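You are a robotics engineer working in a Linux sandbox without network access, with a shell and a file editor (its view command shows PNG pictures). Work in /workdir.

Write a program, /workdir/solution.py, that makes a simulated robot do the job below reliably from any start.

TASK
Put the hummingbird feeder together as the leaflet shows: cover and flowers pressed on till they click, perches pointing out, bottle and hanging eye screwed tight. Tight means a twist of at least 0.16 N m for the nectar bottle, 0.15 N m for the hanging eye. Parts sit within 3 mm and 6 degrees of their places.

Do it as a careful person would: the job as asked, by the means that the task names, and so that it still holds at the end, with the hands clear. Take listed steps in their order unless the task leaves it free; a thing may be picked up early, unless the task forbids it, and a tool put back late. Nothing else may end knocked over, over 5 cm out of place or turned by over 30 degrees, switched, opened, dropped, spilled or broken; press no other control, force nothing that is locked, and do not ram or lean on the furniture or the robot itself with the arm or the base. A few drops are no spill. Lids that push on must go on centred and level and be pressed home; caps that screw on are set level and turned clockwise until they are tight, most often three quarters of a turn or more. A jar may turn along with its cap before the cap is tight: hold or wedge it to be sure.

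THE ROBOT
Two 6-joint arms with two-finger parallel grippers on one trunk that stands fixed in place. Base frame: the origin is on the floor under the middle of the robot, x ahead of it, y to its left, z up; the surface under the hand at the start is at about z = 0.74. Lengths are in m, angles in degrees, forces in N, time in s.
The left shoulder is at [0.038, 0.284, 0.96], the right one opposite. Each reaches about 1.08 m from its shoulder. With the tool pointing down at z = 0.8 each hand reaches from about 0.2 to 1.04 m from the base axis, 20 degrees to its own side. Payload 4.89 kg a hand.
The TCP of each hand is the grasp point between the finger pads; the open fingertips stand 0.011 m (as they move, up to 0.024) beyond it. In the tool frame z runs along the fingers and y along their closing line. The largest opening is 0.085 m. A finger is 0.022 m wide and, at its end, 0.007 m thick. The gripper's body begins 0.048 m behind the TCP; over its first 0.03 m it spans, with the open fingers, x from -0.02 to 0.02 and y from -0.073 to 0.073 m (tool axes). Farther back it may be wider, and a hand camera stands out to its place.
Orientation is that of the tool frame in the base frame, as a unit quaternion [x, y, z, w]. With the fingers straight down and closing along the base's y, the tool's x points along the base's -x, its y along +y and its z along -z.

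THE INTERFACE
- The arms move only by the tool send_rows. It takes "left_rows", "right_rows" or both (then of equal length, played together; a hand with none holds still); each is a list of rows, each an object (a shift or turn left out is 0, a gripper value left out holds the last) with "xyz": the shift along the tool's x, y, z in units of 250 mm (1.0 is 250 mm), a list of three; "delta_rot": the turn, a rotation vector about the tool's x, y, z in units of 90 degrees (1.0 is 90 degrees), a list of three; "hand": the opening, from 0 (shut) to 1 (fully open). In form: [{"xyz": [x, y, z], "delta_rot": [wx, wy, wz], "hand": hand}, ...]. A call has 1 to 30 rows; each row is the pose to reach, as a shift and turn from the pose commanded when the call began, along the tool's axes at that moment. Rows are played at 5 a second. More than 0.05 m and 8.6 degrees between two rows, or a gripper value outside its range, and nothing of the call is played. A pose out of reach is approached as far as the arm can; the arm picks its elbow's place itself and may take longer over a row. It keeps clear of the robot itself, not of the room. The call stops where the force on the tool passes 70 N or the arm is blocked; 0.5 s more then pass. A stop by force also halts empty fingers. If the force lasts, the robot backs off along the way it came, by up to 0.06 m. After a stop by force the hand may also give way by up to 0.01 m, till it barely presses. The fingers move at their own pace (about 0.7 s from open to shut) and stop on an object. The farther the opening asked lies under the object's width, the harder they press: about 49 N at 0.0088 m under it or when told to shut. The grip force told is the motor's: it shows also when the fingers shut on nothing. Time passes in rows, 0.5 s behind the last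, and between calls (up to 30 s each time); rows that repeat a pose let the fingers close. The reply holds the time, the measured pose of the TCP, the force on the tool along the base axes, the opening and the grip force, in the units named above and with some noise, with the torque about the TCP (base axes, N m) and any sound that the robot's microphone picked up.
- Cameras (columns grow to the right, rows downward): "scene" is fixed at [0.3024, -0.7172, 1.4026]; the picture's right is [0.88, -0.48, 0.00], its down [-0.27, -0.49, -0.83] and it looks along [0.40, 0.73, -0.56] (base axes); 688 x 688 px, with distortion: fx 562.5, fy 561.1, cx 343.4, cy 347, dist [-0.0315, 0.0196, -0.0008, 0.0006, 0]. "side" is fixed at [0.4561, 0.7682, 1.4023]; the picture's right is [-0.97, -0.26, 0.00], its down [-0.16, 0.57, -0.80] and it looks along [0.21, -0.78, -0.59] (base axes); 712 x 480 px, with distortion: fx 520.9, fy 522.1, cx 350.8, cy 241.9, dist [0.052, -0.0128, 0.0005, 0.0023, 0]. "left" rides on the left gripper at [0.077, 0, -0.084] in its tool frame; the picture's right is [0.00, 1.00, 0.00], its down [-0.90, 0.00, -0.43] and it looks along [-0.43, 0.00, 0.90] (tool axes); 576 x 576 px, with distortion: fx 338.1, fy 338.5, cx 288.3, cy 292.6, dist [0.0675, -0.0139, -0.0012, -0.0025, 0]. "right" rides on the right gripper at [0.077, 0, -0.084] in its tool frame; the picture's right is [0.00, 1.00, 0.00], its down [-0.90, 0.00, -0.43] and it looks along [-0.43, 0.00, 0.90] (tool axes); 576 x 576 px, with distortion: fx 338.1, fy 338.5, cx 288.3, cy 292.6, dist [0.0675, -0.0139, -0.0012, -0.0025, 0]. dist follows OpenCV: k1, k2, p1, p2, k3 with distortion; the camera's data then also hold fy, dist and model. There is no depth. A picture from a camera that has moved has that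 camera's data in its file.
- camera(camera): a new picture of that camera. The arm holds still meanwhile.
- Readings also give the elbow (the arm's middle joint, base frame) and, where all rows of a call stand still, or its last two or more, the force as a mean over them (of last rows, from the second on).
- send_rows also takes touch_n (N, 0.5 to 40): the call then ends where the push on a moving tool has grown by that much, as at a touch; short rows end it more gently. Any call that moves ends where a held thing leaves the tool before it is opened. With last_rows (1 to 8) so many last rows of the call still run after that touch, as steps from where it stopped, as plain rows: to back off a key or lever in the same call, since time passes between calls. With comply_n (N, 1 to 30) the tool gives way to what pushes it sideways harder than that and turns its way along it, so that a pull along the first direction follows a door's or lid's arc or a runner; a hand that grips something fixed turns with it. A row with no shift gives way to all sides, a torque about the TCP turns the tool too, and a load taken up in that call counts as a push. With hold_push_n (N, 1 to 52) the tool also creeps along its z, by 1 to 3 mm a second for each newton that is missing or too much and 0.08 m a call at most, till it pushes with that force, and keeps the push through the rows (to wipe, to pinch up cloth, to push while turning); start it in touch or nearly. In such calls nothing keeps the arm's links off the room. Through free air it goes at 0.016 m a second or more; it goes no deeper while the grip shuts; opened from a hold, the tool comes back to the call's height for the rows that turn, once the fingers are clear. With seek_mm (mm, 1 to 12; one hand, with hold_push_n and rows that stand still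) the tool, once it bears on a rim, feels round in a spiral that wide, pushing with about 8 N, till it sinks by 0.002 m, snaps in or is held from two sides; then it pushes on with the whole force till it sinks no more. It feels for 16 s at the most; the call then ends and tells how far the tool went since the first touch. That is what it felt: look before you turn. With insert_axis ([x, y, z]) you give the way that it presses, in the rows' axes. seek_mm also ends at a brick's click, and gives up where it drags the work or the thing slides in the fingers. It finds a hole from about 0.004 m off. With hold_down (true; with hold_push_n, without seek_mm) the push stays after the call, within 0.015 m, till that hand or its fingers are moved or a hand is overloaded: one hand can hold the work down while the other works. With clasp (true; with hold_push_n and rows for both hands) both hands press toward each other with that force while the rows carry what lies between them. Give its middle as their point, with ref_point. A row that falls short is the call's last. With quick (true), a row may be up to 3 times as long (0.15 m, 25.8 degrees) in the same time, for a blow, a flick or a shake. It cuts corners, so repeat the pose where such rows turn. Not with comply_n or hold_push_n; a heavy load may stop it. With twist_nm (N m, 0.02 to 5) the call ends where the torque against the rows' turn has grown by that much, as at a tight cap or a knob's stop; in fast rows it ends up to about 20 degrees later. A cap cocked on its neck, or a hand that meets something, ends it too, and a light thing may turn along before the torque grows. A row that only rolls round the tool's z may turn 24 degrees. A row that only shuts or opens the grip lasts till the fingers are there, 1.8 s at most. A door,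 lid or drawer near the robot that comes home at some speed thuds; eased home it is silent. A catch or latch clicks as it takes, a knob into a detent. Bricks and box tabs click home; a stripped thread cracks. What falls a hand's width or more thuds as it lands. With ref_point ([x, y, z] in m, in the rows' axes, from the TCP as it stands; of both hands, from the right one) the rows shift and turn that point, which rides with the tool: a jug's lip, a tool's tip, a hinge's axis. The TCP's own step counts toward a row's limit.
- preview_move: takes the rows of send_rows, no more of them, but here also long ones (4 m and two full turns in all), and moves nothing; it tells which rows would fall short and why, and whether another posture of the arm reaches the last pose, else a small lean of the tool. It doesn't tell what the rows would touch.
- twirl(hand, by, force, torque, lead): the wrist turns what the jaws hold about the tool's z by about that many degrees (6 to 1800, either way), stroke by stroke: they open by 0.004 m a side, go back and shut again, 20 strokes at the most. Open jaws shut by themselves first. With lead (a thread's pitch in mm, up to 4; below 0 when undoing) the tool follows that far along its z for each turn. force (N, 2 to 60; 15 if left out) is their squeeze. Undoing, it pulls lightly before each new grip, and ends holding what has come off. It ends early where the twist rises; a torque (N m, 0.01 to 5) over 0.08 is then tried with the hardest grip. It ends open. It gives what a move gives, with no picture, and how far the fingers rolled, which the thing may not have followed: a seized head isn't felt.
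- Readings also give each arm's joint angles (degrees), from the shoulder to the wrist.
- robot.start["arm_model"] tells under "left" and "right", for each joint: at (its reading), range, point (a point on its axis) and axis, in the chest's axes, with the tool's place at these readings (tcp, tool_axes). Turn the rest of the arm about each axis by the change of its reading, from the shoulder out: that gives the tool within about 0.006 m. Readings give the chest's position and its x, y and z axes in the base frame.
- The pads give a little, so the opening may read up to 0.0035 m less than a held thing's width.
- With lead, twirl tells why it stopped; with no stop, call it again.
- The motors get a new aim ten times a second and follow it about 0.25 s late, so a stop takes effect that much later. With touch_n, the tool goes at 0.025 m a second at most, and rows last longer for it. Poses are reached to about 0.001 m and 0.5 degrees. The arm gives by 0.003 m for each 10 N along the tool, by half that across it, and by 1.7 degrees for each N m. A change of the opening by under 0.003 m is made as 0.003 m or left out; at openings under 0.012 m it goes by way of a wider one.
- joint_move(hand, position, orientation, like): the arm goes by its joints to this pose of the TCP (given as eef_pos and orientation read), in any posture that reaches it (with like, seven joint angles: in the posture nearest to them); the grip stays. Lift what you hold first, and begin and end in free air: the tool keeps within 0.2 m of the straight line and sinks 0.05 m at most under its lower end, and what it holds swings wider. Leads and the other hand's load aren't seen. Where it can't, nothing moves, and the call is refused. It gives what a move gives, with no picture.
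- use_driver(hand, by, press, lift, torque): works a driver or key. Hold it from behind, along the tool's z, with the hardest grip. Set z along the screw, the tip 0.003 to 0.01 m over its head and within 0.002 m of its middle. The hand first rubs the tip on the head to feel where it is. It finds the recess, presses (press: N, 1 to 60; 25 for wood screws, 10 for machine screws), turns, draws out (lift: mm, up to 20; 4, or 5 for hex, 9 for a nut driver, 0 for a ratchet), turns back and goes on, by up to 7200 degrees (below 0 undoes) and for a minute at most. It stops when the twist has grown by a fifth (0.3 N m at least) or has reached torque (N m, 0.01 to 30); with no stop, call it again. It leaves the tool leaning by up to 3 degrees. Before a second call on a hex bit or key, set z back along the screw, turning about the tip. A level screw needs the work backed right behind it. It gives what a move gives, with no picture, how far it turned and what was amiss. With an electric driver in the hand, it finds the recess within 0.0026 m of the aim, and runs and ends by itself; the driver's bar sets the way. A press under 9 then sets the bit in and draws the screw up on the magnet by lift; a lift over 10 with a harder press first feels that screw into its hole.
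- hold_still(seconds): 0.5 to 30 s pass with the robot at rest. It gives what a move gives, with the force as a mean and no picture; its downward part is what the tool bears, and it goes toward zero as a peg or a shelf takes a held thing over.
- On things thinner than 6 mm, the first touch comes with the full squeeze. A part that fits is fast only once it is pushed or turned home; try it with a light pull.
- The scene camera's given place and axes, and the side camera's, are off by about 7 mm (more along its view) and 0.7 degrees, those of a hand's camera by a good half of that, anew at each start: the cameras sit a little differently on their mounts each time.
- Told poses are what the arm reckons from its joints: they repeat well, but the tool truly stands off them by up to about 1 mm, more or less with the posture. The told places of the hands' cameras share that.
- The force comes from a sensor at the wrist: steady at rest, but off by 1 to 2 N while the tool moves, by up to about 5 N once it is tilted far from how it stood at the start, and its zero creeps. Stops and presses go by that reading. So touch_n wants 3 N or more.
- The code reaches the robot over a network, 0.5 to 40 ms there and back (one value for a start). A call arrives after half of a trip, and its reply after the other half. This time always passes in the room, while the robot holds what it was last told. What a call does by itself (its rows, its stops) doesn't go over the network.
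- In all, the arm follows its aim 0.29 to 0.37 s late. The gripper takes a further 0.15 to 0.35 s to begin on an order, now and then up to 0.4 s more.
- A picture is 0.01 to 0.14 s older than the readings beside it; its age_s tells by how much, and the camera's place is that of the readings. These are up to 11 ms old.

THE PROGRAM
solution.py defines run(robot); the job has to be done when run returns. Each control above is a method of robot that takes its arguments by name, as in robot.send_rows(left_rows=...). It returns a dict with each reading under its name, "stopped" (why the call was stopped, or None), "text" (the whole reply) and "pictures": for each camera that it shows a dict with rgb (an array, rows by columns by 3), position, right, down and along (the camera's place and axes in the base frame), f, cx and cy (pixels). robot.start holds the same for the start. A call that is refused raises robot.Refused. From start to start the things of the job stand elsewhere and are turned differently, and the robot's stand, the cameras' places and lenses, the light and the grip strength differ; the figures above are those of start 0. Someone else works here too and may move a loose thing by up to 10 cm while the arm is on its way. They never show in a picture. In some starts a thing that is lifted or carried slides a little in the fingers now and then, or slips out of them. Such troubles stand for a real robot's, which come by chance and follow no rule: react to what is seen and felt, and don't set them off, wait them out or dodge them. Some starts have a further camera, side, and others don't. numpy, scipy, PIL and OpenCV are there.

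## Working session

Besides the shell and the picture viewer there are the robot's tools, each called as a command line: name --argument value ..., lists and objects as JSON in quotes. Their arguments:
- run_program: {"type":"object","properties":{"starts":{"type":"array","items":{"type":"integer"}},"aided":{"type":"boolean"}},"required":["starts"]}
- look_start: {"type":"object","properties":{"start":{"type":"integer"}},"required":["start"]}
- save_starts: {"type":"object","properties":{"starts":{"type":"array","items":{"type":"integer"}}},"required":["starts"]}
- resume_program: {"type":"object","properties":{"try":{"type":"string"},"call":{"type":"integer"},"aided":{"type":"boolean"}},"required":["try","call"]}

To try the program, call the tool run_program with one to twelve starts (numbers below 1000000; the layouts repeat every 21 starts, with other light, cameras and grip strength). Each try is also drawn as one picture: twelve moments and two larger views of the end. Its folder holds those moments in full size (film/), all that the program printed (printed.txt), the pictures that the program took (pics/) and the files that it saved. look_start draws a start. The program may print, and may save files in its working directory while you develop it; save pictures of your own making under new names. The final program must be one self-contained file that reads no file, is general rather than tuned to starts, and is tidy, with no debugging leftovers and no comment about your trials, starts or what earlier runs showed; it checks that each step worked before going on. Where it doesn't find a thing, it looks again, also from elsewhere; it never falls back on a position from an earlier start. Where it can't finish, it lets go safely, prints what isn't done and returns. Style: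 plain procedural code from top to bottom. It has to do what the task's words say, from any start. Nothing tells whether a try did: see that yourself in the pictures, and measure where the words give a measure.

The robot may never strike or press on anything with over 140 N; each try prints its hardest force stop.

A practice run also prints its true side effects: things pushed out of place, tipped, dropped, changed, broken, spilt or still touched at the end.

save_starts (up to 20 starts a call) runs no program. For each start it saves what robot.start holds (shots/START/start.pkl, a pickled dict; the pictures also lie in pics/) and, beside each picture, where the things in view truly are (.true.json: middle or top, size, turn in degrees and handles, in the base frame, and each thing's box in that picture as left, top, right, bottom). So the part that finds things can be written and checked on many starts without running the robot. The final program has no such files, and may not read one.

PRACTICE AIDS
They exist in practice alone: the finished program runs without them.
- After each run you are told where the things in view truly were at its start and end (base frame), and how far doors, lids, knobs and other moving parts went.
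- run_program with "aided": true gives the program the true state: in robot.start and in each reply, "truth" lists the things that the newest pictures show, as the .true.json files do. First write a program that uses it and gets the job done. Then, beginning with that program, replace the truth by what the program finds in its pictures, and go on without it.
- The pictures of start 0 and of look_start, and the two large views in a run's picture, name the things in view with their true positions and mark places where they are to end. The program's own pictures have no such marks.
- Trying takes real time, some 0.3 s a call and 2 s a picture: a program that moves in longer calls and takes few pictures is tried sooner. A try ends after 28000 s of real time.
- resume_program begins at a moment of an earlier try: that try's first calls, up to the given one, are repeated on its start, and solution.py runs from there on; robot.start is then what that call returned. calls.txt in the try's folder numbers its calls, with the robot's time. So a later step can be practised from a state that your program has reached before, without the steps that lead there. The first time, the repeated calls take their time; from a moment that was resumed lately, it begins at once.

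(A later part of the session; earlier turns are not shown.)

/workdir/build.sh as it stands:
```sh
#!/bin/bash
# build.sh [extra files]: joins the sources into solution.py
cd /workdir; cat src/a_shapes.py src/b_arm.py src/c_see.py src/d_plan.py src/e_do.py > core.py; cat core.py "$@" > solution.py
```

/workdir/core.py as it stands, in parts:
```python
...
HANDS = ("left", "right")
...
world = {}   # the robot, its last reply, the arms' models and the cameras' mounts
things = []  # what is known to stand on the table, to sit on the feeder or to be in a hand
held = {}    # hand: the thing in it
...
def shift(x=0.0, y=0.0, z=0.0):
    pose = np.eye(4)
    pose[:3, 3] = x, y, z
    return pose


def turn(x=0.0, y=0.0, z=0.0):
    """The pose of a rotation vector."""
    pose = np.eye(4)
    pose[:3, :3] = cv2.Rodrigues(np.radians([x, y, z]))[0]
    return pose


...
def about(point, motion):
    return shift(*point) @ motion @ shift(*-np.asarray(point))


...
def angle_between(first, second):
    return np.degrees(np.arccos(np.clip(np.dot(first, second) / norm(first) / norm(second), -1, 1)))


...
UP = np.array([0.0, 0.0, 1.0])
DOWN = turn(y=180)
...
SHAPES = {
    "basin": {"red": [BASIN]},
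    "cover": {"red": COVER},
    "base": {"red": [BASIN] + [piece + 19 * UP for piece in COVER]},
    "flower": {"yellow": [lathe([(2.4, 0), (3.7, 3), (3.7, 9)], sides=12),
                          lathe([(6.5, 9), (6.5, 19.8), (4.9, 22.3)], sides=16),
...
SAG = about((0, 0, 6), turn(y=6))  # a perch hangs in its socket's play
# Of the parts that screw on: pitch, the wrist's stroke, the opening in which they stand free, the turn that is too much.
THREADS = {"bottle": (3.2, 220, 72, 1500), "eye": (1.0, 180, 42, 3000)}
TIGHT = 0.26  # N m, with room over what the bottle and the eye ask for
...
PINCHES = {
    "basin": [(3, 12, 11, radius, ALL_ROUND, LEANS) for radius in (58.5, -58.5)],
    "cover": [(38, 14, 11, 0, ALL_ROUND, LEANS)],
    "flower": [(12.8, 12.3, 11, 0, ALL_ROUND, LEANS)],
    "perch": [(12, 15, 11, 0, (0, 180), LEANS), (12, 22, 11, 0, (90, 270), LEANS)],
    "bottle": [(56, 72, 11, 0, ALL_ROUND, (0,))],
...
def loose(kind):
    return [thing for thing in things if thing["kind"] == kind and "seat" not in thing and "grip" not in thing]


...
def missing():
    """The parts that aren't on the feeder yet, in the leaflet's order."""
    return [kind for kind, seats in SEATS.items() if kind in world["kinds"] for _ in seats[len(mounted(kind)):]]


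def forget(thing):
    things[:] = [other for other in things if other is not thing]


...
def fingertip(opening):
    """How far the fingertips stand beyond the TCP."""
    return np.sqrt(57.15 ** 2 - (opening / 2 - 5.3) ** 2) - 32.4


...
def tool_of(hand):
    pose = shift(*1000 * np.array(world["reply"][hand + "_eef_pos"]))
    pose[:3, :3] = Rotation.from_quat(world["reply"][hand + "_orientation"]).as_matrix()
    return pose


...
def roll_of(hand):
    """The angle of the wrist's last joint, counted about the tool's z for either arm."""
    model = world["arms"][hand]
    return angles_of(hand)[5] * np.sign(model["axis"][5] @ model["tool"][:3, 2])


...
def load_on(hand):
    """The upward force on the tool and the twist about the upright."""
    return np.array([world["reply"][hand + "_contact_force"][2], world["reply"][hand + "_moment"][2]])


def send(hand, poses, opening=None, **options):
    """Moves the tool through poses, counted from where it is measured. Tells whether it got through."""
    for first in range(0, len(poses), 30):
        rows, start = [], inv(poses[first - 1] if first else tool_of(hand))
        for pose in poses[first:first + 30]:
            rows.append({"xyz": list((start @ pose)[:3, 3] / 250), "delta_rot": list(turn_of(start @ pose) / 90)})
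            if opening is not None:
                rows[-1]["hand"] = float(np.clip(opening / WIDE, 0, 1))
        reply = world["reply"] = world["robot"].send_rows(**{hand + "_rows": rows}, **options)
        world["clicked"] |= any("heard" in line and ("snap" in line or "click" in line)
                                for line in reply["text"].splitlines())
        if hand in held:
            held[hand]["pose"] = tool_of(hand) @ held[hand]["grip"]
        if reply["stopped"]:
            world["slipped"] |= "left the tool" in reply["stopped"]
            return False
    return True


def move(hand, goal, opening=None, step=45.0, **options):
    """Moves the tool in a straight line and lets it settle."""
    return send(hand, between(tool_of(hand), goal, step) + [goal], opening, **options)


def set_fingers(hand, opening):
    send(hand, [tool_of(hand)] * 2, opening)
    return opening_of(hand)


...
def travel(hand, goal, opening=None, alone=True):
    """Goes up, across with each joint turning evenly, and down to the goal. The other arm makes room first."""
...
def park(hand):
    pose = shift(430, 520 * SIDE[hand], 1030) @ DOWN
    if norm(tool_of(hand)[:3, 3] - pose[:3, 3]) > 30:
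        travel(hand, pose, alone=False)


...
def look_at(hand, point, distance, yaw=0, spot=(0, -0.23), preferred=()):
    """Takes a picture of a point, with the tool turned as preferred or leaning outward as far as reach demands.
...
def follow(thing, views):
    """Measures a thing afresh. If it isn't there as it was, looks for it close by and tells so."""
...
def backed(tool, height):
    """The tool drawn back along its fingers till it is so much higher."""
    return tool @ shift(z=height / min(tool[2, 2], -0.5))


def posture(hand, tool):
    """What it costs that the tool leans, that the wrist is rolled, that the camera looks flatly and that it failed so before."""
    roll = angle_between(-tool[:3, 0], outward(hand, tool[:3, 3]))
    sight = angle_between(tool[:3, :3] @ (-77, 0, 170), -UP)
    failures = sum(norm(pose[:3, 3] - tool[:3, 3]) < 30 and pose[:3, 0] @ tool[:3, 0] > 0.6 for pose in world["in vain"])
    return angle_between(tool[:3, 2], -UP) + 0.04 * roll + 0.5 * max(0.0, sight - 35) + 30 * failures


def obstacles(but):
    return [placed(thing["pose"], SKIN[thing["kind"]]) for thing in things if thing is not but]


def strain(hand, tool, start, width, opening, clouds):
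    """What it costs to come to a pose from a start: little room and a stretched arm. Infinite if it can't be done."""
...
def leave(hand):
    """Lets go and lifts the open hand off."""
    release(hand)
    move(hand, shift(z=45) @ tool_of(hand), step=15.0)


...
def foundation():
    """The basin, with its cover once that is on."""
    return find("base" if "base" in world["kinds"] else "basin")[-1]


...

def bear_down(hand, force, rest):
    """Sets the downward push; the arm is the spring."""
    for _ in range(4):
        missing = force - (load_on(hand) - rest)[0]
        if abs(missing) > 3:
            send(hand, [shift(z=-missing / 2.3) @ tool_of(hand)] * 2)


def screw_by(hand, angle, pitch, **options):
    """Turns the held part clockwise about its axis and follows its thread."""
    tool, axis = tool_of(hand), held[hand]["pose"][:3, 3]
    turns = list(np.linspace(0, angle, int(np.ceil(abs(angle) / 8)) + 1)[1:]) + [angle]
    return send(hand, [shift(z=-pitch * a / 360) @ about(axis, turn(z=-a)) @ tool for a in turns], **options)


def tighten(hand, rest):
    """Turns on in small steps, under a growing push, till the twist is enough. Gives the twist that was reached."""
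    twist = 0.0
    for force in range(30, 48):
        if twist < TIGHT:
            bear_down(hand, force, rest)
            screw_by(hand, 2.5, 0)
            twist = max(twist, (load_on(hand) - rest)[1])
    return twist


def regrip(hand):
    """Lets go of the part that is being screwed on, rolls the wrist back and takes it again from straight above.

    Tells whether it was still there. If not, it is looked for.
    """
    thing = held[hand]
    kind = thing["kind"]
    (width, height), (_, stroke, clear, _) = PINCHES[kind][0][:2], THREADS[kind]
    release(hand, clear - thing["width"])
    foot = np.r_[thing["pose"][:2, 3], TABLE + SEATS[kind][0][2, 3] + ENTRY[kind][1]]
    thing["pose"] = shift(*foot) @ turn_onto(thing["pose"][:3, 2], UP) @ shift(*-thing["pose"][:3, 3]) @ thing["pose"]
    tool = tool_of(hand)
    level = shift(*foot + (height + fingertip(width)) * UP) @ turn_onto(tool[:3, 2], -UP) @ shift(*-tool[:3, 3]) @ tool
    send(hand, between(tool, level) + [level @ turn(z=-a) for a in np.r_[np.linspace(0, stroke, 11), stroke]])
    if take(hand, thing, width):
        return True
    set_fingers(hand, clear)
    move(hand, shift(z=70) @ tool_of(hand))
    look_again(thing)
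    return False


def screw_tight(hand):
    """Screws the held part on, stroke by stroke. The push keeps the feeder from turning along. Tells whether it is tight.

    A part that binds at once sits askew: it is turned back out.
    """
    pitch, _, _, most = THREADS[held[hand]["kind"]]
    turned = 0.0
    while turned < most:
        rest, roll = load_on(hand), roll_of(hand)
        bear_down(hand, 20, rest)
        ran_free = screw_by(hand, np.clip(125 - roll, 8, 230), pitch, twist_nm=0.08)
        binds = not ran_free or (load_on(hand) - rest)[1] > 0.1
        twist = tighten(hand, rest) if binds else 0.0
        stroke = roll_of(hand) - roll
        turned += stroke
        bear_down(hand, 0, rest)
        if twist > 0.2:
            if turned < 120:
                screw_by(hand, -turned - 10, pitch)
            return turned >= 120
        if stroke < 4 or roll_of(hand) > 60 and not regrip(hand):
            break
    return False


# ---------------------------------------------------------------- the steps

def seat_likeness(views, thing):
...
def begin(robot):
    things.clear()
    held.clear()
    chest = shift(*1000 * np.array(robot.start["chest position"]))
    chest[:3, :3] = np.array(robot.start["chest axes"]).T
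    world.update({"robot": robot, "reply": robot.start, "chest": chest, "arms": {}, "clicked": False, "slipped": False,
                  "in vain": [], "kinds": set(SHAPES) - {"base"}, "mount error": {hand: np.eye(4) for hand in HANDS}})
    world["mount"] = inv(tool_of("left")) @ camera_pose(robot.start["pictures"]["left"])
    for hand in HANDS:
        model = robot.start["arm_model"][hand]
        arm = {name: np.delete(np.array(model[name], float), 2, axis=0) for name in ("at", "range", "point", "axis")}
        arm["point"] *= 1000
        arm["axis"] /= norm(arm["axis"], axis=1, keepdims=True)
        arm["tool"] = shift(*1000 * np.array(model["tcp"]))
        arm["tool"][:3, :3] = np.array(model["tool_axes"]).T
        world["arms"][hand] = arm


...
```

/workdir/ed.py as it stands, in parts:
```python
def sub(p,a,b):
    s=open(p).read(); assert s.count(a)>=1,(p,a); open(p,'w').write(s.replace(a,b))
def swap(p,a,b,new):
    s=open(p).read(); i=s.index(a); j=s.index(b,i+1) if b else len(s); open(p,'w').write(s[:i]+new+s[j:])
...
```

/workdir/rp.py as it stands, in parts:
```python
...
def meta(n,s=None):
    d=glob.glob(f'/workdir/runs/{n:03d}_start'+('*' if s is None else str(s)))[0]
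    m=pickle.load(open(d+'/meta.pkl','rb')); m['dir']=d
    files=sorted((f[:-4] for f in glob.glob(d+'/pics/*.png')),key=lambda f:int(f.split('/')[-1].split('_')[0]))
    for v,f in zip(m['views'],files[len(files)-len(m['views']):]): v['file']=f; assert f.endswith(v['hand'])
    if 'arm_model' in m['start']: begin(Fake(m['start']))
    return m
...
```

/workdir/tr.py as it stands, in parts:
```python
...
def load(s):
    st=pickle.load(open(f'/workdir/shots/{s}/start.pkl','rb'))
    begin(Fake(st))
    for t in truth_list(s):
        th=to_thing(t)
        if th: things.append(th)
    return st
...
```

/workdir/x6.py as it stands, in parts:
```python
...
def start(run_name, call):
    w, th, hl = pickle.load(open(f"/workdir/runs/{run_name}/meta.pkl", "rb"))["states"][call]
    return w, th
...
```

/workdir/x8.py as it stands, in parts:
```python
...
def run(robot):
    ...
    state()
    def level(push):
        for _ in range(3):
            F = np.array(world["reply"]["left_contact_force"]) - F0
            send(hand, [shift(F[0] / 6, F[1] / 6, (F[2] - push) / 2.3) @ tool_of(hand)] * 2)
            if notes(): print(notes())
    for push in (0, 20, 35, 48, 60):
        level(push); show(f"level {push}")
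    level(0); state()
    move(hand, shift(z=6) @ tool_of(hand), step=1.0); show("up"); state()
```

resume_program --try "040_start45" --call 371 --aided true

```text
start 45: the program ran to its end; ended at 782 s after 47 calls; force stops 1, the hardest at 71 N; side effects: hf eye is still touched; picture: runs/046_start45/film.png
truly, at the start (base frame, m): nectar basin middle [0.919, -0.015, 0.754], turned -82.0 degrees; perch middle [0.777, 0.427, 0.754], turned -35.0 degrees; perch middle [0.718, -0.017, 0.754], turned -41.0 degrees; perch middle [0.647, 0.255, 0.754], turned -164.0 degrees; perch middle [0.868, 0.419, 0.754], turned -5.0 degrees; ant moat middle [0.884, -0.325, 0.748], turned 166.0 degrees; feeder cover middle [0.806, 0.231, 0.754], turned -74.0 degrees; feeding flower middle [0.74, 0.104, 0.751], turned 35.0 degrees; feeding flower middle [0.67, -0.268, 0.751], turned -147.0 degrees; feeding flower middle [0.668, 0.083, 0.751], turned 80.0 degrees; feeding flower middle [0.808, -0.019, 0.751], turned 169.0 degrees; nectar bottle middle [0.604, -0.281, 0.768], turned 10.0 degrees; hanging eye middle [0.838, -0.157, 0.747], turned 137.0 degrees; flower holder middle [0.755, -0.215, 0.747], turned -90.0 degrees
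truly, at the end (base frame, m): nectar basin middle [0.565, -0.07, 0.76], turned -137.0 degrees; perch middle [0.608, 0.008, 0.778], turned 61.0 degrees; perch middle [0.523, -0.148, 0.778], turned -119.0 degrees; perch middle [0.487, -0.027, 0.778], turned 151.0 degrees; perch middle [0.643, -0.112, 0.778], turned -29.0 degrees; ant moat middle [0.565, -0.069, 0.899], turned -162.0 degrees; feeder cover middle [0.565, -0.07, 0.779], turned -119.0 degrees; feeding flower middle [0.526, -0.048, 0.782], turned 14.0 degrees; feeding flower middle [0.587, -0.03, 0.782], turned -127.0 degrees; feeding flower middle [0.543, -0.109, 0.782], turned 75.0 degrees; feeding flower middle [0.605, -0.091, 0.782], turned 175.0 degrees; nectar bottle middle [0.565, -0.069, 0.841], turned -115.0 degrees; hanging eye middle [0.565, -0.069, 0.919], turned 22.0 degrees; flower holder middle [0.755, -0.215, 0.747], turned -90.0 degrees; bottle holder middle [0.94, -0.16, 0.753], turned -90.0 degrees
  0.02] T 0.26 125 739.3  []
  out [564.1 -70.7 937.2] lean 0.3 [-0.8 -0.1 19.6] [-0.04  0.13  0.02] T 0.03 125 740.4  []
  out [564.3 -71.  937.2] lean 0.4 [-3.1  2.2 20.7] [-0.01  0.15  0.02] T 0.57 125 741.5  []
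  out [564.3 -71.  937.2] lean 0.4 [-3.1  2.  20.6] [0.   0.14 0.01] T 0.54 125 742.6  []
  out [564.7 -71.2 937.3] lean 0.5 [-4.9  4.3 21.3] [ 0.02  0.16 -0.03] T 1.03 125 743.7  []
  back [564.2 -70.6 937.2] lean 0.3 [-0.1 -1.1 19.6] [-0.01  0.09 -0.01] T 0.2 125 744.8  []
push 30 [564.3 -70.6 937.2] lean 0.4 [-0.6 -1.  28.5] [ 0.03  0.11 -0.01] T 0.21 125 745.9  []
  out [564.6 -70.9 937.2] lean 0.3 [-2.3  1.1 30.1] [ 0.02  0.23 -0.02] T 0.25 125 747.0  []
  out [564.6 -70.9 937.2] lean 0.3 [-2.6  1.6 30.4] [ 0.04  0.24 -0.01] T 0.33 125 748.1  []
  out [564.7 -71.  937.3] lean 0.3 [-4.8  4.  30.9] [ 0.02  0.25 -0.01] T 0.92 125 749.2  []
  out [564.7 -71.  937.3] lean 0.3 [-5.   3.9 30.8] [ 0.04  0.22 -0.01] T 0.94 125 750.3  []
  back [564.5 -70.8 937.2] lean 0.4 [-1.   0.2 29.4] [-0.01  0.2  -0.01] T 0.05 125 751.4  []
push 42 [564.5 -70.8 937.2] lean 0.3 [-1.8  0.5 39.4] [ 0.04  0.28 -0.01] T 0.06 125 752.5  []
  out [564.5 -70.8 937.2] lean 0.3 [-1.5  0.3 38.4] [ 0.03  0.17 -0.01] T 0.1 125 753.6  []
  out [564.6 -71.  937.2] lean 0.2 [-4.2  2.9 40.2] [ 0.03  0.28 -0.01] T 0.67 125 754.7  []
  out [564.8 -71.1 937.2] lean 0.3 [-6.5  5.4 40.9] [ 0.07  0.32 -0.01] T 1.22 125 755.8  []
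  out [564.8 -71.1 937.2] lean 0.3 [-6.6  5.1 41. ] [ 0.12  0.32 -0.01] T 1.16 125 756.9  []
  back [564.4 -70.7 937.1] lean 0.5 [-0.5 -0.6 38.7] [ 0.04  0.26 -0.01] T 0.23 125 757.9  []
[(' basin', 0.74, 0, -137.0), (' cover', 0.759, 0, -119.0), ('ng eye', 0.891, 0, 22.0)]
level 0 [563.5 -69.6 937.2] lean 0.4 [ 0.5 -0.6  0.2] [-0.08 -0.07 -0.01] T 0.03 125 761.3  []
level 20 [563.5 -69.6 937. ] lean 0.3 [-0.9  0.4 20.1] [0.06 0.13 0.  ] T 0.03 125 764.5  []
level 35 [563.3 -69.5 936.9] lean 0.5 [-0.4  0.4 34.8] [-0.01  0.15 -0.01] T 0.11 125 767.8  []
level 48 [563.  -69.7 936.9] lean 0.7 [ 0.3  1.8 47.4] [ 0.04  0.27 -0.03] T 0.43 125 771.1  []
level 60 [563.7 -69.5 934. ] lean 0.8 [-2.4 -0.1  4.1] [0.06 0.08 0.01] T 0.36 125 774.9 stopped in row 2 (left hand): the force on the tool passed i []
[(' basin', 0.74, 0, -137.0), (' cover', 0.759, 0, -119.0), ('ng eye', 0.891, 0, 22.0)]
up [564.1 -69.6 940.6] lean 0.8 [ 0.4  0.2 -2.9] [-0.04  0.09 -0.01] T 0.18 125 782.2  []
[(' basin', 0.746, 0, -137.0), (' cover', 0.765, 0, -119.0), ('ng eye', 0.897, 0, 22.0)]
```

```bash
cd /workdir; head -14 runs/046_start45/printed.txt
```

```text
start [564.2 -70.8 937.7] lean 0.3 [-2.9  2.6 20.5] [ 0.1   0.19 -0.01] T 0.49 -55 727.9  []
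[(' basin', 0.74, 0, -137.0), (' cover', 0.759, 0, -119.0), ('ng eye', 0.891, 0, -158.0)]
off [564.2 -70.7 937.8] lean 0.3 [-0.8  0.8  4.4] [0.01 0.06 0.  ] T 0.16 -55 729.0  []
push+comply [564.2 -70.8 937.7] lean 0.3 [-1.4  0.9 20.1] [-0.04  0.07  0.  ] T 0.27 -55 730.5  []
0 [564.  -70.5 937.6] lean 0.2 [ 0.5 -1.7 19.5] [0.04 0.08 0.02] T 0.38 -10 733.0  []
1 [564.3 -70.6 937.4] lean 0.2 [-0.6 -0.3 19.6] [0.02 0.12 0.02] T 0.07 35 735.1  []
2 [564.2 -70.6 937.3] lean 0.3 [-0.8 -0.3 19.6] [0.   0.06 0.02] T 0.1 80 737.2  []
3 [564.  -70.5 937.2] lean 0.4 [ 0.4 -1.4 19.1] [-0.05  0.09  0.02] T 0.26 125 739.3  []
[(' basin', 0.74, 0, -137.0), (' cover', 0.759, 0, -119.0), ('ng eye', 0.891, 0, 22.0)]
push 20 [564.  -70.5 937.2] lean 0.4 [ 0.4 -1.4 19.1] [-0.05  0.09  0.02] T 0.26 125 739.3  []
  out [564.1 -70.7 937.2] lean 0.3 [-0.8 -0.1 19.6] [-0.04  0.13  0.02] T 0.03 125 740.4  []
  out [564.3 -71.  937.2] lean 0.4 [-3.1  2.2 20.7] [-0.01  0.15  0.02] T 0.57 125 741.5  []
  out [564.3 -71.  937.2] lean 0.4 [-3.1  2.  20.6] [0.   0.14 0.01] T 0.54 125 742.6  []
  out [564.7 -71.2 937.3] lean 0.5 [-4.9  4.3 21.3] [ 0.02  0.16 -0.03] T 1.03 125 743.7  []
```

```bash
cd /workdir; cat > x7.py <<'E'

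import pickle
def notes():
    return [l for l in world["reply"]["text"].splitlines() if "heard" in l]
def state():
    r = world["robot"].camera(camera="scene")
    print([(t["name"][-6:], t["centre"], t["tilt"], t["yaw"]) for t in r["truth"] if t["name"] in ("nectar basin", "feeder cover")])
def show(tag):
    r = world["reply"]; t = tool_of("left")
    print(tag, t[:3, 3].round(1), r["left_contact_force"], (r["stopped"] or "")[:40], notes(), flush=True)
def run(robot):
    w, th, hl = pickle.load(open("/workdir/runs/040_start45/meta.pkl", "rb"))["states"][330]
    world.update(w); things[:] = th; world["robot"] = robot; world["reply"] = robot.hold_still(seconds=0.5); world["clicked"] = False
    for t in loose("eye"): forget(t)
    base = foundation()
    follow(base, look_at("left", base["pose"][:3, 3] + 30 * UP, 280, 0, (0, 0)))
    hand = "left"
    tool = shift(*base["pose"][:3, 3] + (148 + 21 + fingertip(8)) * UP) @ turn(z=134 - 180) @ DOWN
    state()
    travel(hand, shift(z=60) @ tool, 42)
    move(hand, tool, step=5.0, touch_n=8)
    set_fingers(hand, 0)
    for f in (30, 45, 52):
        send(hand, [tool_of(hand)] * 10, hold_push_n=f, comply_n=1); show(f)
    send(hand, [tool_of(hand)] * 10, hold_push_n=1, comply_n=1); show("off")
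    move(hand, shift(z=5) @ tool_of(hand), step=1.0); show("up"); state()
    move(hand, shift(z=-3) @ tool_of(hand), step=1.0); show("down")
    if not world["clicked"]:
        for f in (30, 45, 52):
            send(hand, [tool_of(hand)] * 10, hold_push_n=f, comply_n=1); show(f)
        state()
        send(hand, [tool_of(hand)] * 10, hold_push_n=1, comply_n=1); show("off")
    set_fingers(hand, 42)
    move(hand, shift(z=60) @ tool_of(hand)); state()
    if not world["clicked"]:
        options = [base["pose"] @ turn(z=yaw) @ shift(47, 0, 31) @ turn(y=30) @ turn(z=spin) @ DOWN @ shift(z=-fingertip(0) - 5)
                   for yaw in (45, 135, 225, 315) for spin in (0, 180, 90, 270)]
        clouds = obstacles(base)
        tool = min(options, key=lambda t: posture(hand, t) + strain(hand, t, backed(t, 45), 0, 0, clouds))
        print("cost", strain(hand, tool, backed(tool, 45), 0, 0, clouds))
        travel(hand, backed(tool, 60), 0)
        move(hand, backed(tool, 10))
        send(hand, [shift(z=z) @ tool for z in np.arange(8, -6, -1.5)], touch_n=5); show("touch")
        for k in range(8):
            if not send(hand, [shift(z=-3) @ tool_of(hand)] * 2): break
            show(k)
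            if world["clicked"] or load_on(hand)[0] > 52: break
        state()
        move(hand, backed(tool_of(hand), 80), step=15.0); state()
E
./build.sh x7.py
```

```text
(no output)
```

resume_program --try "040_start45" --call 424 --aided true

```text
start 45: the program ran to its end; ended at 910 s after 36 calls; force stops 0; side effects: none; picture: runs/047_start45/film.png
truly, at the start (base frame, m): nectar basin middle [0.919, -0.015, 0.754], turned -82.0 degrees; perch middle [0.777, 0.427, 0.754], turned -35.0 degrees; perch middle [0.718, -0.017, 0.754], turned -41.0 degrees; perch middle [0.647, 0.255, 0.754], turned -164.0 degrees; perch middle [0.868, 0.419, 0.754], turned -5.0 degrees; ant moat middle [0.884, -0.325, 0.748], turned 166.0 degrees; feeder cover middle [0.806, 0.231, 0.754], turned -74.0 degrees; feeding flower middle [0.74, 0.104, 0.751], turned 35.0 degrees; feeding flower middle [0.67, -0.268, 0.751], turned -147.0 degrees; feeding flower middle [0.668, 0.083, 0.751], turned 80.0 degrees; feeding flower middle [0.808, -0.019, 0.751], turned 169.0 degrees; nectar bottle middle [0.604, -0.281, 0.768], turned 10.0 degrees; hanging eye middle [0.838, -0.157, 0.747], turned 137.0 degrees; flower holder middle [0.755, -0.215, 0.747], turned -90.0 degrees
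truly, at the end (base frame, m): nectar basin middle [0.552, -0.071, 0.754], turned -133.0 degrees; perch middle [0.587, 0.009, 0.771], turned 66.0 degrees; perch middle [0.515, -0.153, 0.771], turned -114.0 degrees; perch middle [0.47, -0.036, 0.771], turned 156.0 degrees; perch middle [0.632, -0.108, 0.771], turned -24.0 degrees; ant moat middle [0.551, -0.072, 0.892], turned -158.0 degrees; feeder cover middle [0.551, -0.072, 0.773], turned -114.0 degrees; feeding flower middle [0.51, -0.053, 0.775], turned 19.0 degrees; feeding flower middle [0.57, -0.031, 0.775], turned -122.0 degrees; feeding flower middle [0.533, -0.113, 0.775], turned 80.0 degrees; feeding flower middle [0.592, -0.09, 0.775], turned 180.0 degrees; nectar bottle middle [0.551, -0.072, 0.834], turned -110.0 degrees; hanging eye middle [0.551, -0.072, 0.91], turned 134.0 degrees; flower holder middle [0.755, -0.215, 0.747], turned -90.0 degrees
[(' basin', [0.565, -0.071, 0.754], 0, -133.0), (' cover', [0.565, -0.071, 0.773], 0, -114.0)]
30 [565.1 -70.8 933.8] [0.4, -1.1, 28.9]  []
45 [565.2 -70.8 933.7] [-0.6, -0.9, 44.6]  []
52 [564.9 -70.8 933.6] [1.6, 0.1, 51.8]  []
off [563.1 -69.4 933.7] [0.2, 0.0, 0.5]  []
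up [562.8 -69.4 937.7] [-0.5, 0.2, -2.0]  []
[(' basin', [0.563, -0.069, 0.754], 0, -133.0), (' cover', [0.563, -0.069, 0.777], 0, -114.0)]
down [563.1 -69.3 934.9] [-0.2, 0.2, -1.4]  []
30 [563.4 -69.7 933.6] [-0.1, -0.8, 30.7]  []
45 [563.3 -69.5 933.5] [-0.4, -0.8, 46.7]  []
52 [563.4 -69.8 933.4] [0.0, 1.3, 52.2]  []
[(' basin', [0.564, -0.069, 0.754], 0, -133.0), (' cover', [0.564, -0.069, 0.773], 0, -114.0)]
off [561.5 -68.4 933.4] [-0.4, 0.8, 0.6]  []
[(' basin', [0.563, -0.069, 0.754], 0, -133.0), (' cover', [0.562, -0.068, 0.773], 0, -114.0)]
cost 8.808052416717622
touch [507.4 -94.4 794.2] [2.7, 0.6, 1.3] stopped in row 10 (left hand): the force []
0 [507.4 -94.4 794. ] [1.9, 1.9, 6.3]  []
1 [507.3 -94.4 793.8] [0.9, 3.3, 12.9]  []
2 [507.3 -94.2 793.7] [0.1, 4.9, 19.3]  []
3 [507.2 -94.3 793.5] [-0.3, 5.9, 24.0]  []
4 [507.2 -94.3 793.3] [-1.4, 7.5, 30.2]  []
5 [507.2 -94.4 792.9] [-2.0, 9.3, 36.6]  []
6 [507.1 -94.5 792.7] [-2.9, 10.4, 43.1]  []
7 [507.1 -94.6 792.5] [-4.2, 12.0, 49.2]  []
[(' basin', [0.563, -0.069, 0.754], 0, -133.0), (' cover', [0.562, -0.068, 0.773], 0, -114.0)]
[(' basin', [0.552, -0.071, 0.754], 0, -133.0), (' cover', [0.551, -0.072, 0.773], 0, -114.0)]
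```

```bash
cd /workdir; python - <<'E'
s=open('x7.py').read()
a=s.index("    for f in (30, 45, 52):"); 
s=s[:a]+'''    def level(push):
        for _ in range(2):
            F = np.array(world["reply"]["left_contact_force"])
            send(hand, [shift(F[0] / 6, F[1] / 6, (F[2] - push) / 2.3) @ tool_of(hand)] * 2)
            if notes(): print(notes())
    top = tool_of(hand)
    for lift in (5, 12, 25, 45):
        move(hand, shift(z=lift) @ top, step=2.0); show(f"up {lift}"); state()
        send(hand, [shift(z=z) @ top for z in np.arange(lift - 1, -3, -1.0)], touch_n=5); show("touch")
        for push in (10, 20, 30, 40, 50, 58):
            level(push); show(push)
        level(0); state()
        move(hand, shift(z=5) @ top, step=1.0); show("test"); state()
        move(hand, top, step=1.0)
        if world["clicked"]: break
    set_fingers(hand, 42)
    move(hand, shift(z=60) @ tool_of(hand)); state()
'''
open('x7.py','w').write(s)
E
./build.sh x7.py
```

```text
(no output)
```

resume_program --try "040_start45" --call 424 --aided true

```text
start 45: the program ran to its end; ended at 982 s after 95 calls; force stops 0; side effects: none; picture: runs/048_start45/film.png
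truly, at the start (base frame, m): nectar basin middle [0.919, -0.015, 0.754], turned -82.0 degrees; perch middle [0.777, 0.427, 0.754], turned -35.0 degrees; perch middle [0.718, -0.017, 0.754], turned -41.0 degrees; perch middle [0.647, 0.255, 0.754], turned -164.0 degrees; perch middle [0.868, 0.419, 0.754], turned -5.0 degrees; ant moat middle [0.884, -0.325, 0.748], turned 166.0 degrees; feeder cover middle [0.806, 0.231, 0.754], turned -74.0 degrees; feeding flower middle [0.74, 0.104, 0.751], turned 35.0 degrees; feeding flower middle [0.67, -0.268, 0.751], turned -147.0 degrees; feeding flower middle [0.668, 0.083, 0.751], turned 80.0 degrees; feeding flower middle [0.808, -0.019, 0.751], turned 169.0 degrees; nectar bottle middle [0.604, -0.281, 0.768], turned 10.0 degrees; hanging eye middle [0.838, -0.157, 0.747], turned 137.0 degrees; flower holder middle [0.755, -0.215, 0.747], turned -90.0 degrees
truly, at the end (base frame, m): nectar basin middle [0.565, -0.07, 0.754], turned -132.0 degrees; perch middle [0.601, 0.012, 0.773], turned 66.0 degrees; perch middle [0.53, -0.151, 0.773], turned -114.0 degrees; perch middle [0.484, -0.034, 0.773], turned 156.0 degrees; perch middle [0.647, -0.106, 0.773], turned -24.0 degrees; ant moat middle [0.565, -0.07, 0.893], turned -158.0 degrees; feeder cover middle [0.565, -0.07, 0.774], turned -114.0 degrees; feeding flower middle [0.524, -0.051, 0.777], turned 19.0 degrees; feeding flower middle [0.584, -0.029, 0.777], turned -122.0 degrees; feeding flower middle [0.547, -0.111, 0.777], turned 80.0 degrees; feeding flower middle [0.607, -0.088, 0.777], turned 180.0 degrees; nectar bottle middle [0.565, -0.07, 0.835], turned -110.0 degrees; hanging eye middle [0.565, -0.07, 0.911], turned 134.0 degrees; flower holder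 middle [0.755, -0.215, 0.747], turned -90.0 degrees
50 [564.8 -71.3 933.3] [-2.3, 1.6, 50.7]  []
58 [564.7 -71.1 931.5] [0.3, 2.6, 56.8]  []
[(' basin', [0.565, -0.07, 0.754], 0, -133.0), (' cover', [0.564, -0.069, 0.773], 0, -114.0)]
test [564.4 -71.  937.1] [-0.2, 0.4, -2.0]  []
[(' basin', [0.562, -0.068, 0.754], 0, -133.0), (' cover', [0.562, -0.067, 0.779], 2, -114.0)]
up 12 [564.8 -71.2 946.3] [-0.2, 0.2, -2.4]  []
[(' basin', [0.564, -0.069, 0.754], 0, -133.0), (' cover', [0.565, -0.07, 0.788], 1, -114.0)]
touch [565.7 -70.8 933.1] [-0.6, 0.8, 2.0]  []
10 [565.8 -70.3 932.4] [-1.2, 2.0, 9.5]  []
20 [565.2 -70.1 932.2] [-2.2, 1.6, 19.8]  []
30 [565.1 -69.8 931.4] [-1.3, 1.2, 28.4]  []
40 [564.9 -69.8 931.4] [0.3, 2.0, 41.4]  []
50 [565.1 -69.8 931.4] [-2.1, 1.5, 49.6]  []
58 [564.9 -69.6 931.3] [-1.1, 0.2, 56.9]  []
[(' basin', [0.564, -0.068, 0.754], 0, -133.0), (' cover', [0.564, -0.068, 0.773], 0, -114.0)]
test [564.2 -71.1 937.6] [-0.2, 0.8, -2.1]  []
[(' basin', [0.563, -0.068, 0.754], 0, -133.0), (' cover', [0.564, -0.069, 0.779], 1, -114.0)]
up 25 [565.  -71.2 958.4] [-0.2, 0.4, -1.9]  []
[(' basin', [0.564, -0.068, 0.754], 0, -133.0), (' cover', [0.565, -0.07, 0.8], 0, -114.0)]
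touch [564.8 -70.8 933.3] [-0.5, 0.8, 0.3]  []
10 [564.6 -70.2 932.6] [-1.1, 2.2, 9.6]  []
20 [564.9 -70.4 932.1] [-1.3, 1.3, 19.2]  []
30 [564.9 -70.5 931.4] [-1.0, 1.1, 29.5]  []
40 [564.9 -70.4 931.4] [-0.5, 0.7, 41.4]  []
50 [564.9 -70.4 931.3] [-1.4, 1.3, 49.6]  []
58 [564.8 -70.3 931.3] [-0.6, 0.3, 57.0]  []
[(' basin', [0.564, -0.069, 0.754], 0, -133.0), (' cover', [0.564, -0.068, 0.773], 0, -114.0)]
test [563.9 -70.4 937.5] [-0.2, 0.8, -2.0]  []
[(' basin', [0.563, -0.067, 0.754], 0, -132.0), (' cover', [0.562, -0.067, 0.779], 1, -114.0)]
up 45 [565.1 -71.  978.8] [-0.4, 0.8, -1.8]  []
[(' basin', [0.564, -0.069, 0.754], 0, -132.0), (' cover', [0.564, -0.069, 0.82], 1, -114.0)]
touch [564.5 -71.3 933.2] [-0.6, 0.5, 2.7]  []
10 [564.5 -70.6 932.6] [-1.0, 1.8, 8.4]  []
20 [564.6 -71.3 932.2] [-1.9, 1.1, 18.7]  []
30 [564.4 -70.9 931.4] [-0.8, 0.7, 30.1]  []
40 [564.4 -71.  931.4] [-2.3, 2.1, 40.2]  []
50 [564.3 -70.9 931.3] [-1.5, 0.9, 49.7]  []
58 [564.2 -70.8 931.3] [-0.2, 0.0, 57.7]  []
[(' basin', [0.564, -0.069, 0.754], 0, -132.0), (' cover', [0.563, -0.069, 0.773], 0, -114.0)]
test [563.8 -70.2 937.7] [-0.3, 0.4, -1.7]  []
[(' basin', [0.562, -0.068, 0.754], 0, -132.0), (' cover', [0.562, -0.068, 0.779], 1, -114.0)]
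[(' basin', [0.565, -0.07, 0.754], 0, -132.0), (' cover', [0.565, -0.07, 0.774], 0, -114.0)]
```

```bash
cd /workdir; tail -2 runs/048_start45/calls.txt; python - <<'E'
s=open('x7.py').read()
a=s.index("    tool = shift(*base"); 
s=s[:a]+'''    state()
    for yaw in (45, 225):
        options = [base["pose"] @ turn(z=y) @ shift(42, 0, 31) @ turn(y=30) @ turn(z=spin) @ DOWN @ shift(z=-fingertip(0) - 5)
                   for y in (yaw, yaw + 90) for spin in (0, 180, 90, 270)]
        clouds = obstacles(base)
        cost = lambda t: posture(hand, t) + strain(hand, t, backed(t, 45), 0, 0, clouds)
        tool = min(options, key=cost)
        print("cost", cost(tool))
        if cost(tool) > 1e5: continue
        travel(hand, backed(tool, 60), 0)
        move(hand, backed(tool, 10))
        send(hand, [shift(z=z) @ tool for z in np.arange(8, -6, -1.5)], touch_n=5); show("touch")
        for k in range(10):
            F = np.array(world["reply"]["left_contact_force"])
            if not send(hand, [shift(F[0] / 8, F[1] / 8, -3) @ tool_of(hand)] * 2): break
            show(k)
            if world["clicked"] or load_on(hand)[0] > 52: break
        state()
        move(hand, shift(z=3 * k + 6) @ tool_of(hand), step=10.0)
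        move(hand, backed(tool_of(hand), 80), step=15.0); state()
        if world["clicked"]: break
'''
open('x7.py','w').write(s)
E
./build.sh x7.py
```

```text
518 981.9 s send_rows
519 981.9 s camera
```

resume_program --try "048_start45" --call 518 --aided true

```text
start 45: the program ran to its end; ended at 1022 s after 29 calls; force stops 0; side effects: none; picture: runs/049_start45/film.png
truly, at the start (base frame, m): nectar basin middle [0.919, -0.015, 0.754], turned -82.0 degrees; perch middle [0.777, 0.427, 0.754], turned -35.0 degrees; perch middle [0.718, -0.017, 0.754], turned -41.0 degrees; perch middle [0.647, 0.255, 0.754], turned -164.0 degrees; perch middle [0.868, 0.419, 0.754], turned -5.0 degrees; ant moat middle [0.884, -0.325, 0.748], turned 166.0 degrees; feeder cover middle [0.806, 0.231, 0.754], turned -74.0 degrees; feeding flower middle [0.74, 0.104, 0.751], turned 35.0 degrees; feeding flower middle [0.67, -0.268, 0.751], turned -147.0 degrees; feeding flower middle [0.668, 0.083, 0.751], turned 80.0 degrees; feeding flower middle [0.808, -0.019, 0.751], turned 169.0 degrees; nectar bottle middle [0.604, -0.281, 0.768], turned 10.0 degrees; hanging eye middle [0.838, -0.157, 0.747], turned 137.0 degrees; flower holder middle [0.755, -0.215, 0.747], turned -90.0 degrees
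truly, at the end (base frame, m): nectar basin middle [0.564, -0.069, 0.754], turned -132.0 degrees; perch middle [0.599, 0.012, 0.772], turned 66.0 degrees; perch middle [0.529, -0.151, 0.772], turned -114.0 degrees; perch middle [0.482, -0.034, 0.772], turned 156.0 degrees; perch middle [0.645, -0.105, 0.772], turned -24.0 degrees; ant moat middle [0.564, -0.069, 0.892], turned -157.0 degrees; feeder cover middle [0.564, -0.069, 0.773], turned -114.0 degrees; feeding flower middle [0.523, -0.051, 0.775], turned 19.0 degrees; feeding flower middle [0.582, -0.028, 0.775], turned -122.0 degrees; feeding flower middle [0.546, -0.11, 0.775], turned 80.0 degrees; feeding flower middle [0.605, -0.087, 0.775], turned -180.0 degrees; nectar bottle middle [0.564, -0.069, 0.834], turned -110.0 degrees; hanging eye middle [0.564, -0.069, 0.91], turned 134.0 degrees; flower holder middle [0.755, -0.215, 0.747], turned -90.0 degrees
[(' basin', [0.565, -0.07, 0.754], 0, -132.0), (' cover', [0.565, -0.07, 0.774], 0, -114.0)]
cost 41.3025393894829
touch [547.2 -16.8 798.7] [-0.1, 1.2, 1.5] stopped in row 9 (left hand): the force  []
0 [547.3 -16.8 798.3] [-0.7, 1.4, 6.4]  []
1 [547.1 -16.4 797.2] [-0.7, 0.5, 11.9]  []
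2 [547.3 -16.6 796.9] [-2.9, 1.5, 18.2]  []
3 [547.2 -16.4 796.8] [-3.1, 0.0, 24.6]  []
4 [547.1 -16.3 796.8] [-4.3, 0.1, 29.2]  []
5 [547.  -16.3 796.7] [-2.2, 0.4, 34.8]  []
6 [546.9 -16.2 796.7] [-3.1, 0.5, 41.4]  []
7 [546.9 -16.1 796.7] [-4.5, 1.0, 48.2]  []
8 [546.7 -16.  796.7] [-2.1, 1.1, 54.0]  []
[(' basin', [0.565, -0.07, 0.754], 0, -132.0), (' cover', [0.566, -0.07, 0.774], 1, -114.0)]
[(' basin', [0.564, -0.069, 0.754], 0, -132.0), (' cover', [0.564, -0.069, 0.774], 0, -114.0)]
cost 42.52458231105567
touch [513.4 -89.8 798.5] [3.0, 0.6, 1.1] stopped in row 9 (left hand): the force  []
0 [513.3 -89.9 798.2] [2.4, 0.9, 6.1]  []
1 [513.4 -89.7 797. ] [0.2, 1.4, 11.3]  ['heard: snap']
[(' basin', [0.564, -0.069, 0.754], 0, -132.0), (' cover', [0.564, -0.069, 0.773], 0, -114.0)]
[(' basin', [0.564, -0.069, 0.754], 0, -132.0), (' cover', [0.564, -0.069, 0.773], 0, -114.0)]
```

```bash
cd /workdir; cp -r src src_bak5; cat ed.py; cat > q.py <<'E'
from ed import *
sub(A, '''# Of the parts that screw on: pitch, the wrist's stroke, the opening in which they stand free, the turn that is too much.
THREADS = {"bottle": (3.2, 220, 72, 1500), "eye": (1.0, 180, 42, 3000)}''',
'''# Of the parts that screw on: the wrist's stroke, the opening in which they stand free, the turn that is too much.
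THREADS = {"bottle": (220, 72, 1500), "eye": (180, 42, 3000)}''')
sub(B, '''        world["clicked"] |= any("heard" in line and ("snap" in line or "click" in line)
                                for line in reply["text"].splitlines())
''', '''        heard = " ".join(line for line in reply["text"].splitlines() if "heard" in line)
        world["clicked"] |= "snap" in heard or "click" in heard
        world["popped"] |= "pop" in heard and "base" in world["kinds"]
''')
swap(E, "def bear_down(", "def regrip(", '''def bear_down(hand, force, rest):
    """Sets the downward push, with the arm for a spring. A push to the side would pry at the cover and is taken off."""
    for _ in range(4):
        excess = np.array(world["reply"][hand + "_contact_force"]) - (rest[0] + force) * UP
        if norm(excess) > 3:
            send(hand, [shift(*excess / (6, 6, 2.3)) @ tool_of(hand)] * 2)


def screw_by(hand, angle, **options):
    """Turns the tool clockwise about the upright."""
    tool = tool_of(hand)
    turns = list(np.linspace(0, angle, int(np.ceil(abs(angle) / 8)) + 1)[1:]) + [angle]
    return send(hand, [about(tool[:3, 3], turn(z=-a)) @ tool for a in turns], **options)


def tighten(hand, rest):
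    """Turns on in small steps, under a growing push, till the twist is enough. Gives the twist that was reached."""
    twist = 0.0
    for force in range(30, 48):
        if twist < TIGHT:
            bear_down(hand, force, rest)
            screw_by(hand, 2.5)
            twist = max(twist, (load_on(hand) - rest)[1])
    return twist


''')
sub(E, "(width, height), (_, stroke, clear, _) = PINCHES", "(width, height), (stroke, clear, _) = PINCHES")
swap(E, "def screw_tight(", "# ---------------------------------------------------------------- the steps", '''def screw_tight(hand):
    """Screws the held part on, stroke by stroke, and tells whether it is tight.

    The push keeps the feeder from turning along, and the tool gives way to the sides so as not to rock it.
    A part that binds at once sits askew: it is turned back out.
    """
    turned = 0.0
    while turned < THREADS[held[hand]["kind"]][2]:
        rest, roll = load_on(hand), roll_of(hand)
        angle = np.clip(125 - roll, 8, 230)
        bear_down(hand, 20, rest)
        ran_free = screw_by(hand, angle, hold_push_n=20, comply_n=1, twist_nm=0.08)
        binds = not ran_free or (load_on(hand) - rest)[1] > 0.1 or roll_of(hand) < roll + angle - 8
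        twist = tighten(hand, rest) if binds else 0.0
        stroke = roll_of(hand) - roll
        turned += stroke
        bear_down(hand, 0, rest)
        if twist > 0.2:
            if turned < 120:
                screw_by(hand, -turned - 10, hold_push_n=2, comply_n=1)
            return turned >= 120
        if stroke < 4 or roll_of(hand) > 60 and not regrip(hand):
            break
    return False


''')
sub(E, '''    world.update({"robot": robot, "reply": robot.start, "chest": chest, "arms": {}, "clicked": False, "slipped": False,
                  "in vain": [], "kinds": set(SHAPES) - {"base"}, "mount error": {hand: np.eye(4) for hand in HANDS}})''',
'''    world.update({"robot": robot, "reply": robot.start, "chest": chest, "arms": {}, "in vain": [],
                  "clicked": False, "popped": False, "slipped": False,
                  "kinds": set(SHAPES) - {"base"}, "mount error": {hand: np.eye(4) for hand in HANDS}})''')
E
python q.py; grep -n "screw_tight" runs/040_start45/trace.txt runs/040_start43/trace.txt runs/040_start52/trace.txt | cut -c1-90
cat > x9.py <<'E'

import pickle, glob
def show(tag, hand):
    r = world["reply"]; t = tool_of(hand)
    F = np.array(r[hand + "_contact_force"]); M = np.array(r[hand + "_moment"]) - M0[0]
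    T = M + np.cross([0, 0, t[2, 3] / 1000 - 0.759], F)
    print(tag, t[:3, 3].round(1).tolist(), "l", round(angle_between(t[:3, 2], -UP), 1), F.round(1).tolist(), "tw", M[2].round(2), "T", round(norm(T[:2]), 2), round(roll_of(hand)), (r["stopped"] or "")[-30:], [l for l in r["text"].splitlines() if "heard" in l] or "", flush=True)
M0 = [None]
plain_screw = screw_by
def screw_by(hand, angle, **o):
    out = plain_screw(hand, angle, **o); show(f"{angle:.0f}", hand); return out
def state():
    r = world["robot"].camera(camera="scene")
    print([(t["name"][-6:], t["centre"], t["yaw"]) for t in r["truth"] if t["name"] in ("nectar basin", "nectar bottle", "hanging eye")])
def restore(robot):
    for d in glob.glob("/workdir/runs/040_start*"):
        m = pickle.load(open(d + "/meta.pkl", "rb"))
        for c in m["calls"]:
            if abs(c["reply"]["clock"] - robot.start["clock"]) < 3 and all(norm(np.subtract(c["reply"][h + "_eef_pos"], robot.start[h + "_eef_pos"])) < 0.002 for h in HANDS):
                n = c["n"]; w, th, hl = m["states"][max(k for k in m["states"] if k <= n)]
                world.update(w); world.update(robot=robot, reply=robot.start, popped=False, clicked=False, slipped=False)
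                things[:] = [v for v in m["views"] if v["n"] <= n][-1]["things"]
                hand = min(HANDS, key=lambda h: abs(tool_of(h)[1, 3]))
                for t in things:
                    if "grip" in t:
                        held[hand] = t; t["pose"] = tool_of(hand) @ t["grip"]
                return hand
def run(robot):
    hand = restore(robot); M0[0] = np.array(robot.start[hand + "_moment"])
    state()
    print(screw_tight(hand)); show("end", hand); state()
    leave(hand); park(hand)
    if "eye" in missing() and loose("eye") and not loose("bottle") == []:
        pass
E
./build.sh x9.py
```

```text
def sub(p,a,b):
    s=open(p).read(); assert s.count(a)>=1,(p,a); open(p,'w').write(s.replace(a,b))
def swap(p,a,b,new):
    s=open(p).read(); i=s.index(a); j=s.index(b,i+1) if b else len(s); open(p,'w').write(s[:i]+new+s[j:])
A,B,C,D,E=['/workdir/src/'+n+'.py' for n in ('a_shapes','b_arm','c_see','d_plan','e_do')]
runs/040_start45/trace.txt:228:[262|502s] screw_tight left
runs/040_start45/trace.txt:240:[292|575s] /screw_tight -> True 
runs/040_start45/trace.txt:290:[357|695s] screw_tight left
runs/040_start45/trace.txt:313:[417|835s] /screw_tight -> True 
runs/040_start43/trace.txt:237:[285|567s] screw_tight left
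runs/040_start43/trace.txt:268:[341|664s] /screw_tight -> True 
runs/040_start43/trace.txt:307:[392|773s] screw_tight left
runs/040_start43/trace.txt:332:[454|914s] /screw_tight -> True 
runs/040_start52/trace.txt:217:[262|510s] screw_tight left
runs/040_start52/trace.txt:227:[289|575s] /screw_tight -> True 
runs/040_start52/trace.txt:277:[355|727s] screw_tight left
runs/040_start52/trace.txt:301:[424|876s] /screw_tight -> True 
```

resume_program --try "040_start45" --call 357 --aided true

```text
start 45: the program ran to its end; ended at 869 s after 95 calls; force stops 0; side effects: none; picture: runs/050_start45/film.png
truly, at the start (base frame, m): nectar basin middle [0.919, -0.015, 0.754], turned -82.0 degrees; perch middle [0.777, 0.427, 0.754], turned -35.0 degrees; perch middle [0.718, -0.017, 0.754], turned -41.0 degrees; perch middle [0.647, 0.255, 0.754], turned -164.0 degrees; perch middle [0.868, 0.419, 0.754], turned -5.0 degrees; ant moat middle [0.884, -0.325, 0.748], turned 166.0 degrees; feeder cover middle [0.806, 0.231, 0.754], turned -74.0 degrees; feeding flower middle [0.74, 0.104, 0.751], turned 35.0 degrees; feeding flower middle [0.67, -0.268, 0.751], turned -147.0 degrees; feeding flower middle [0.668, 0.083, 0.751], turned 80.0 degrees; feeding flower middle [0.808, -0.019, 0.751], turned 169.0 degrees; nectar bottle middle [0.604, -0.281, 0.768], turned 10.0 degrees; hanging eye middle [0.838, -0.157, 0.747], turned 137.0 degrees; flower holder middle [0.755, -0.215, 0.747], turned -90.0 degrees
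truly, at the end (base frame, m): nectar basin middle [0.553, -0.062, 0.754], turned -143.0 degrees; perch middle [0.604, 0.011, 0.772], turned 55.0 degrees; perch middle [0.502, -0.135, 0.772], turned -125.0 degrees; perch middle [0.48, -0.011, 0.772], turned 145.0 degrees; perch middle [0.626, -0.113, 0.772], turned -35.0 degrees; ant moat middle [0.553, -0.062, 0.892], turned 118.0 degrees; feeder cover middle [0.553, -0.062, 0.773], turned -125.0 degrees; feeding flower middle [0.516, -0.036, 0.775], turned 8.0 degrees; feeding flower middle [0.579, -0.025, 0.775], turned -133.0 degrees; feeding flower middle [0.528, -0.099, 0.775], turned 69.0 degrees; feeding flower middle [0.59, -0.088, 0.775], turned 169.0 degrees; nectar bottle middle [0.553, -0.062, 0.834], turned -130.0 degrees; hanging eye middle [0.553, -0.062, 0.91], turned 116.0 degrees
[(' basin', [0.564, -0.069, 0.755], -133.0), ('bottle', [0.565, -0.07, 0.835], -111.0), ('ng eye', [0.566, -0.071, 0.915], 140.0)]
118 [563.8, -69.6, 938.2] l 0.2 [1.5, 0.2, 19.4] tw 0.01 T 0.31 125  
180 [561.7, -69.1, 937.5] l 0.4 [-0.6, -0.9, 19.6] tw 0.01 T 0.11 125  
180 [561.0, -68.5, 937.4] l 0.3 [0.4, -0.1, 19.0] tw 0.02 T 0.33 125  
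180 [559.6, -67.6, 937.6] l 0.1 [0.4, -0.5, 19.2] tw 0.02 T 0.37 125  
180 [560.0, -66.7, 937.4] l 0.2 [-0.7, 0.2, 19.8] tw -0.01 T 0.14 125  
180 [557.4, -66.1, 937.5] l 0.2 [-1.2, 1.6, 19.8] tw 0.01 T 0.29 125  
180 [556.7, -64.9, 937.7] l 0.3 [1.0, -0.6, 19.6] tw 0.01 T 0.5 125  
180 [555.4, -64.2, 937.1] l 0.1 [-0.3, -0.1, 19.1] tw 0.01 T 0.19 125  
180 [554.0, -63.4, 937.9] l 0.3 [-0.1, 0.8, 1.8] tw -0.03 T 0.2 1 d pose is now the measured one 
2 [554.1, -63.4, 937.7] l 0.2 [-2.2, 2.0, 30.4] tw 0.02 T 0.25 3  
2 [553.9, -63.2, 937.7] l 0.3 [-1.2, 0.6, 30.1] tw 0.02 T 0.12 5  
2 [553.9, -63.1, 937.7] l 0.2 [-0.8, 0.5, 30.5] tw 0.02 T 0.22 8  
2 [554.0, -63.0, 937.7] l 0.2 [-0.8, 0.1, 30.2] tw 0.03 T 0.25 11  
2 [554.1, -63.0, 937.7] l 0.2 [-1.4, 0.6, 34.1] tw 0.04 T 0.16 13  
2 [554.1, -63.0, 937.7] l 0.3 [-1.2, 0.8, 34.1] tw 0.05 T 0.21 16  
2 [554.1, -63.0, 937.7] l 0.3 [-0.3, 1.9, 34.5] tw 0.11 T 0.36 18  
2 [554.2, -62.9, 937.6] l 0.3 [-1.6, 1.2, 36.5] tw 0.13 T 0.16 20  
2 [554.1, -62.5, 937.7] l 0.3 [-0.2, -0.6, 36.3] tw 0.14 T 0.41 23  
2 [554.2, -62.6, 937.7] l 0.5 [-1.5, 1.0, 36.7] tw 0.16 T 0.13 25  
2 [554.3, -62.4, 937.7] l 0.4 [-0.4, -0.8, 37.6] tw 0.18 T 0.3 28  
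2 [554.2, -62.4, 937.6] l 0.7 [-0.1, 0.0, 41.9] tw 0.24 T 0.28 30  
True
end [552.7, -61.5, 937.9] l 0.3 [0.3, -0.3, 0.9] tw -0.01 T 0.05 31  
[(' basin', [0.553, -0.062, 0.754], -143.0), ('bottle', [0.554, -0.062, 0.834], -130.0), ('ng eye', [0.554, -0.063, 0.91], 116.0)]
```

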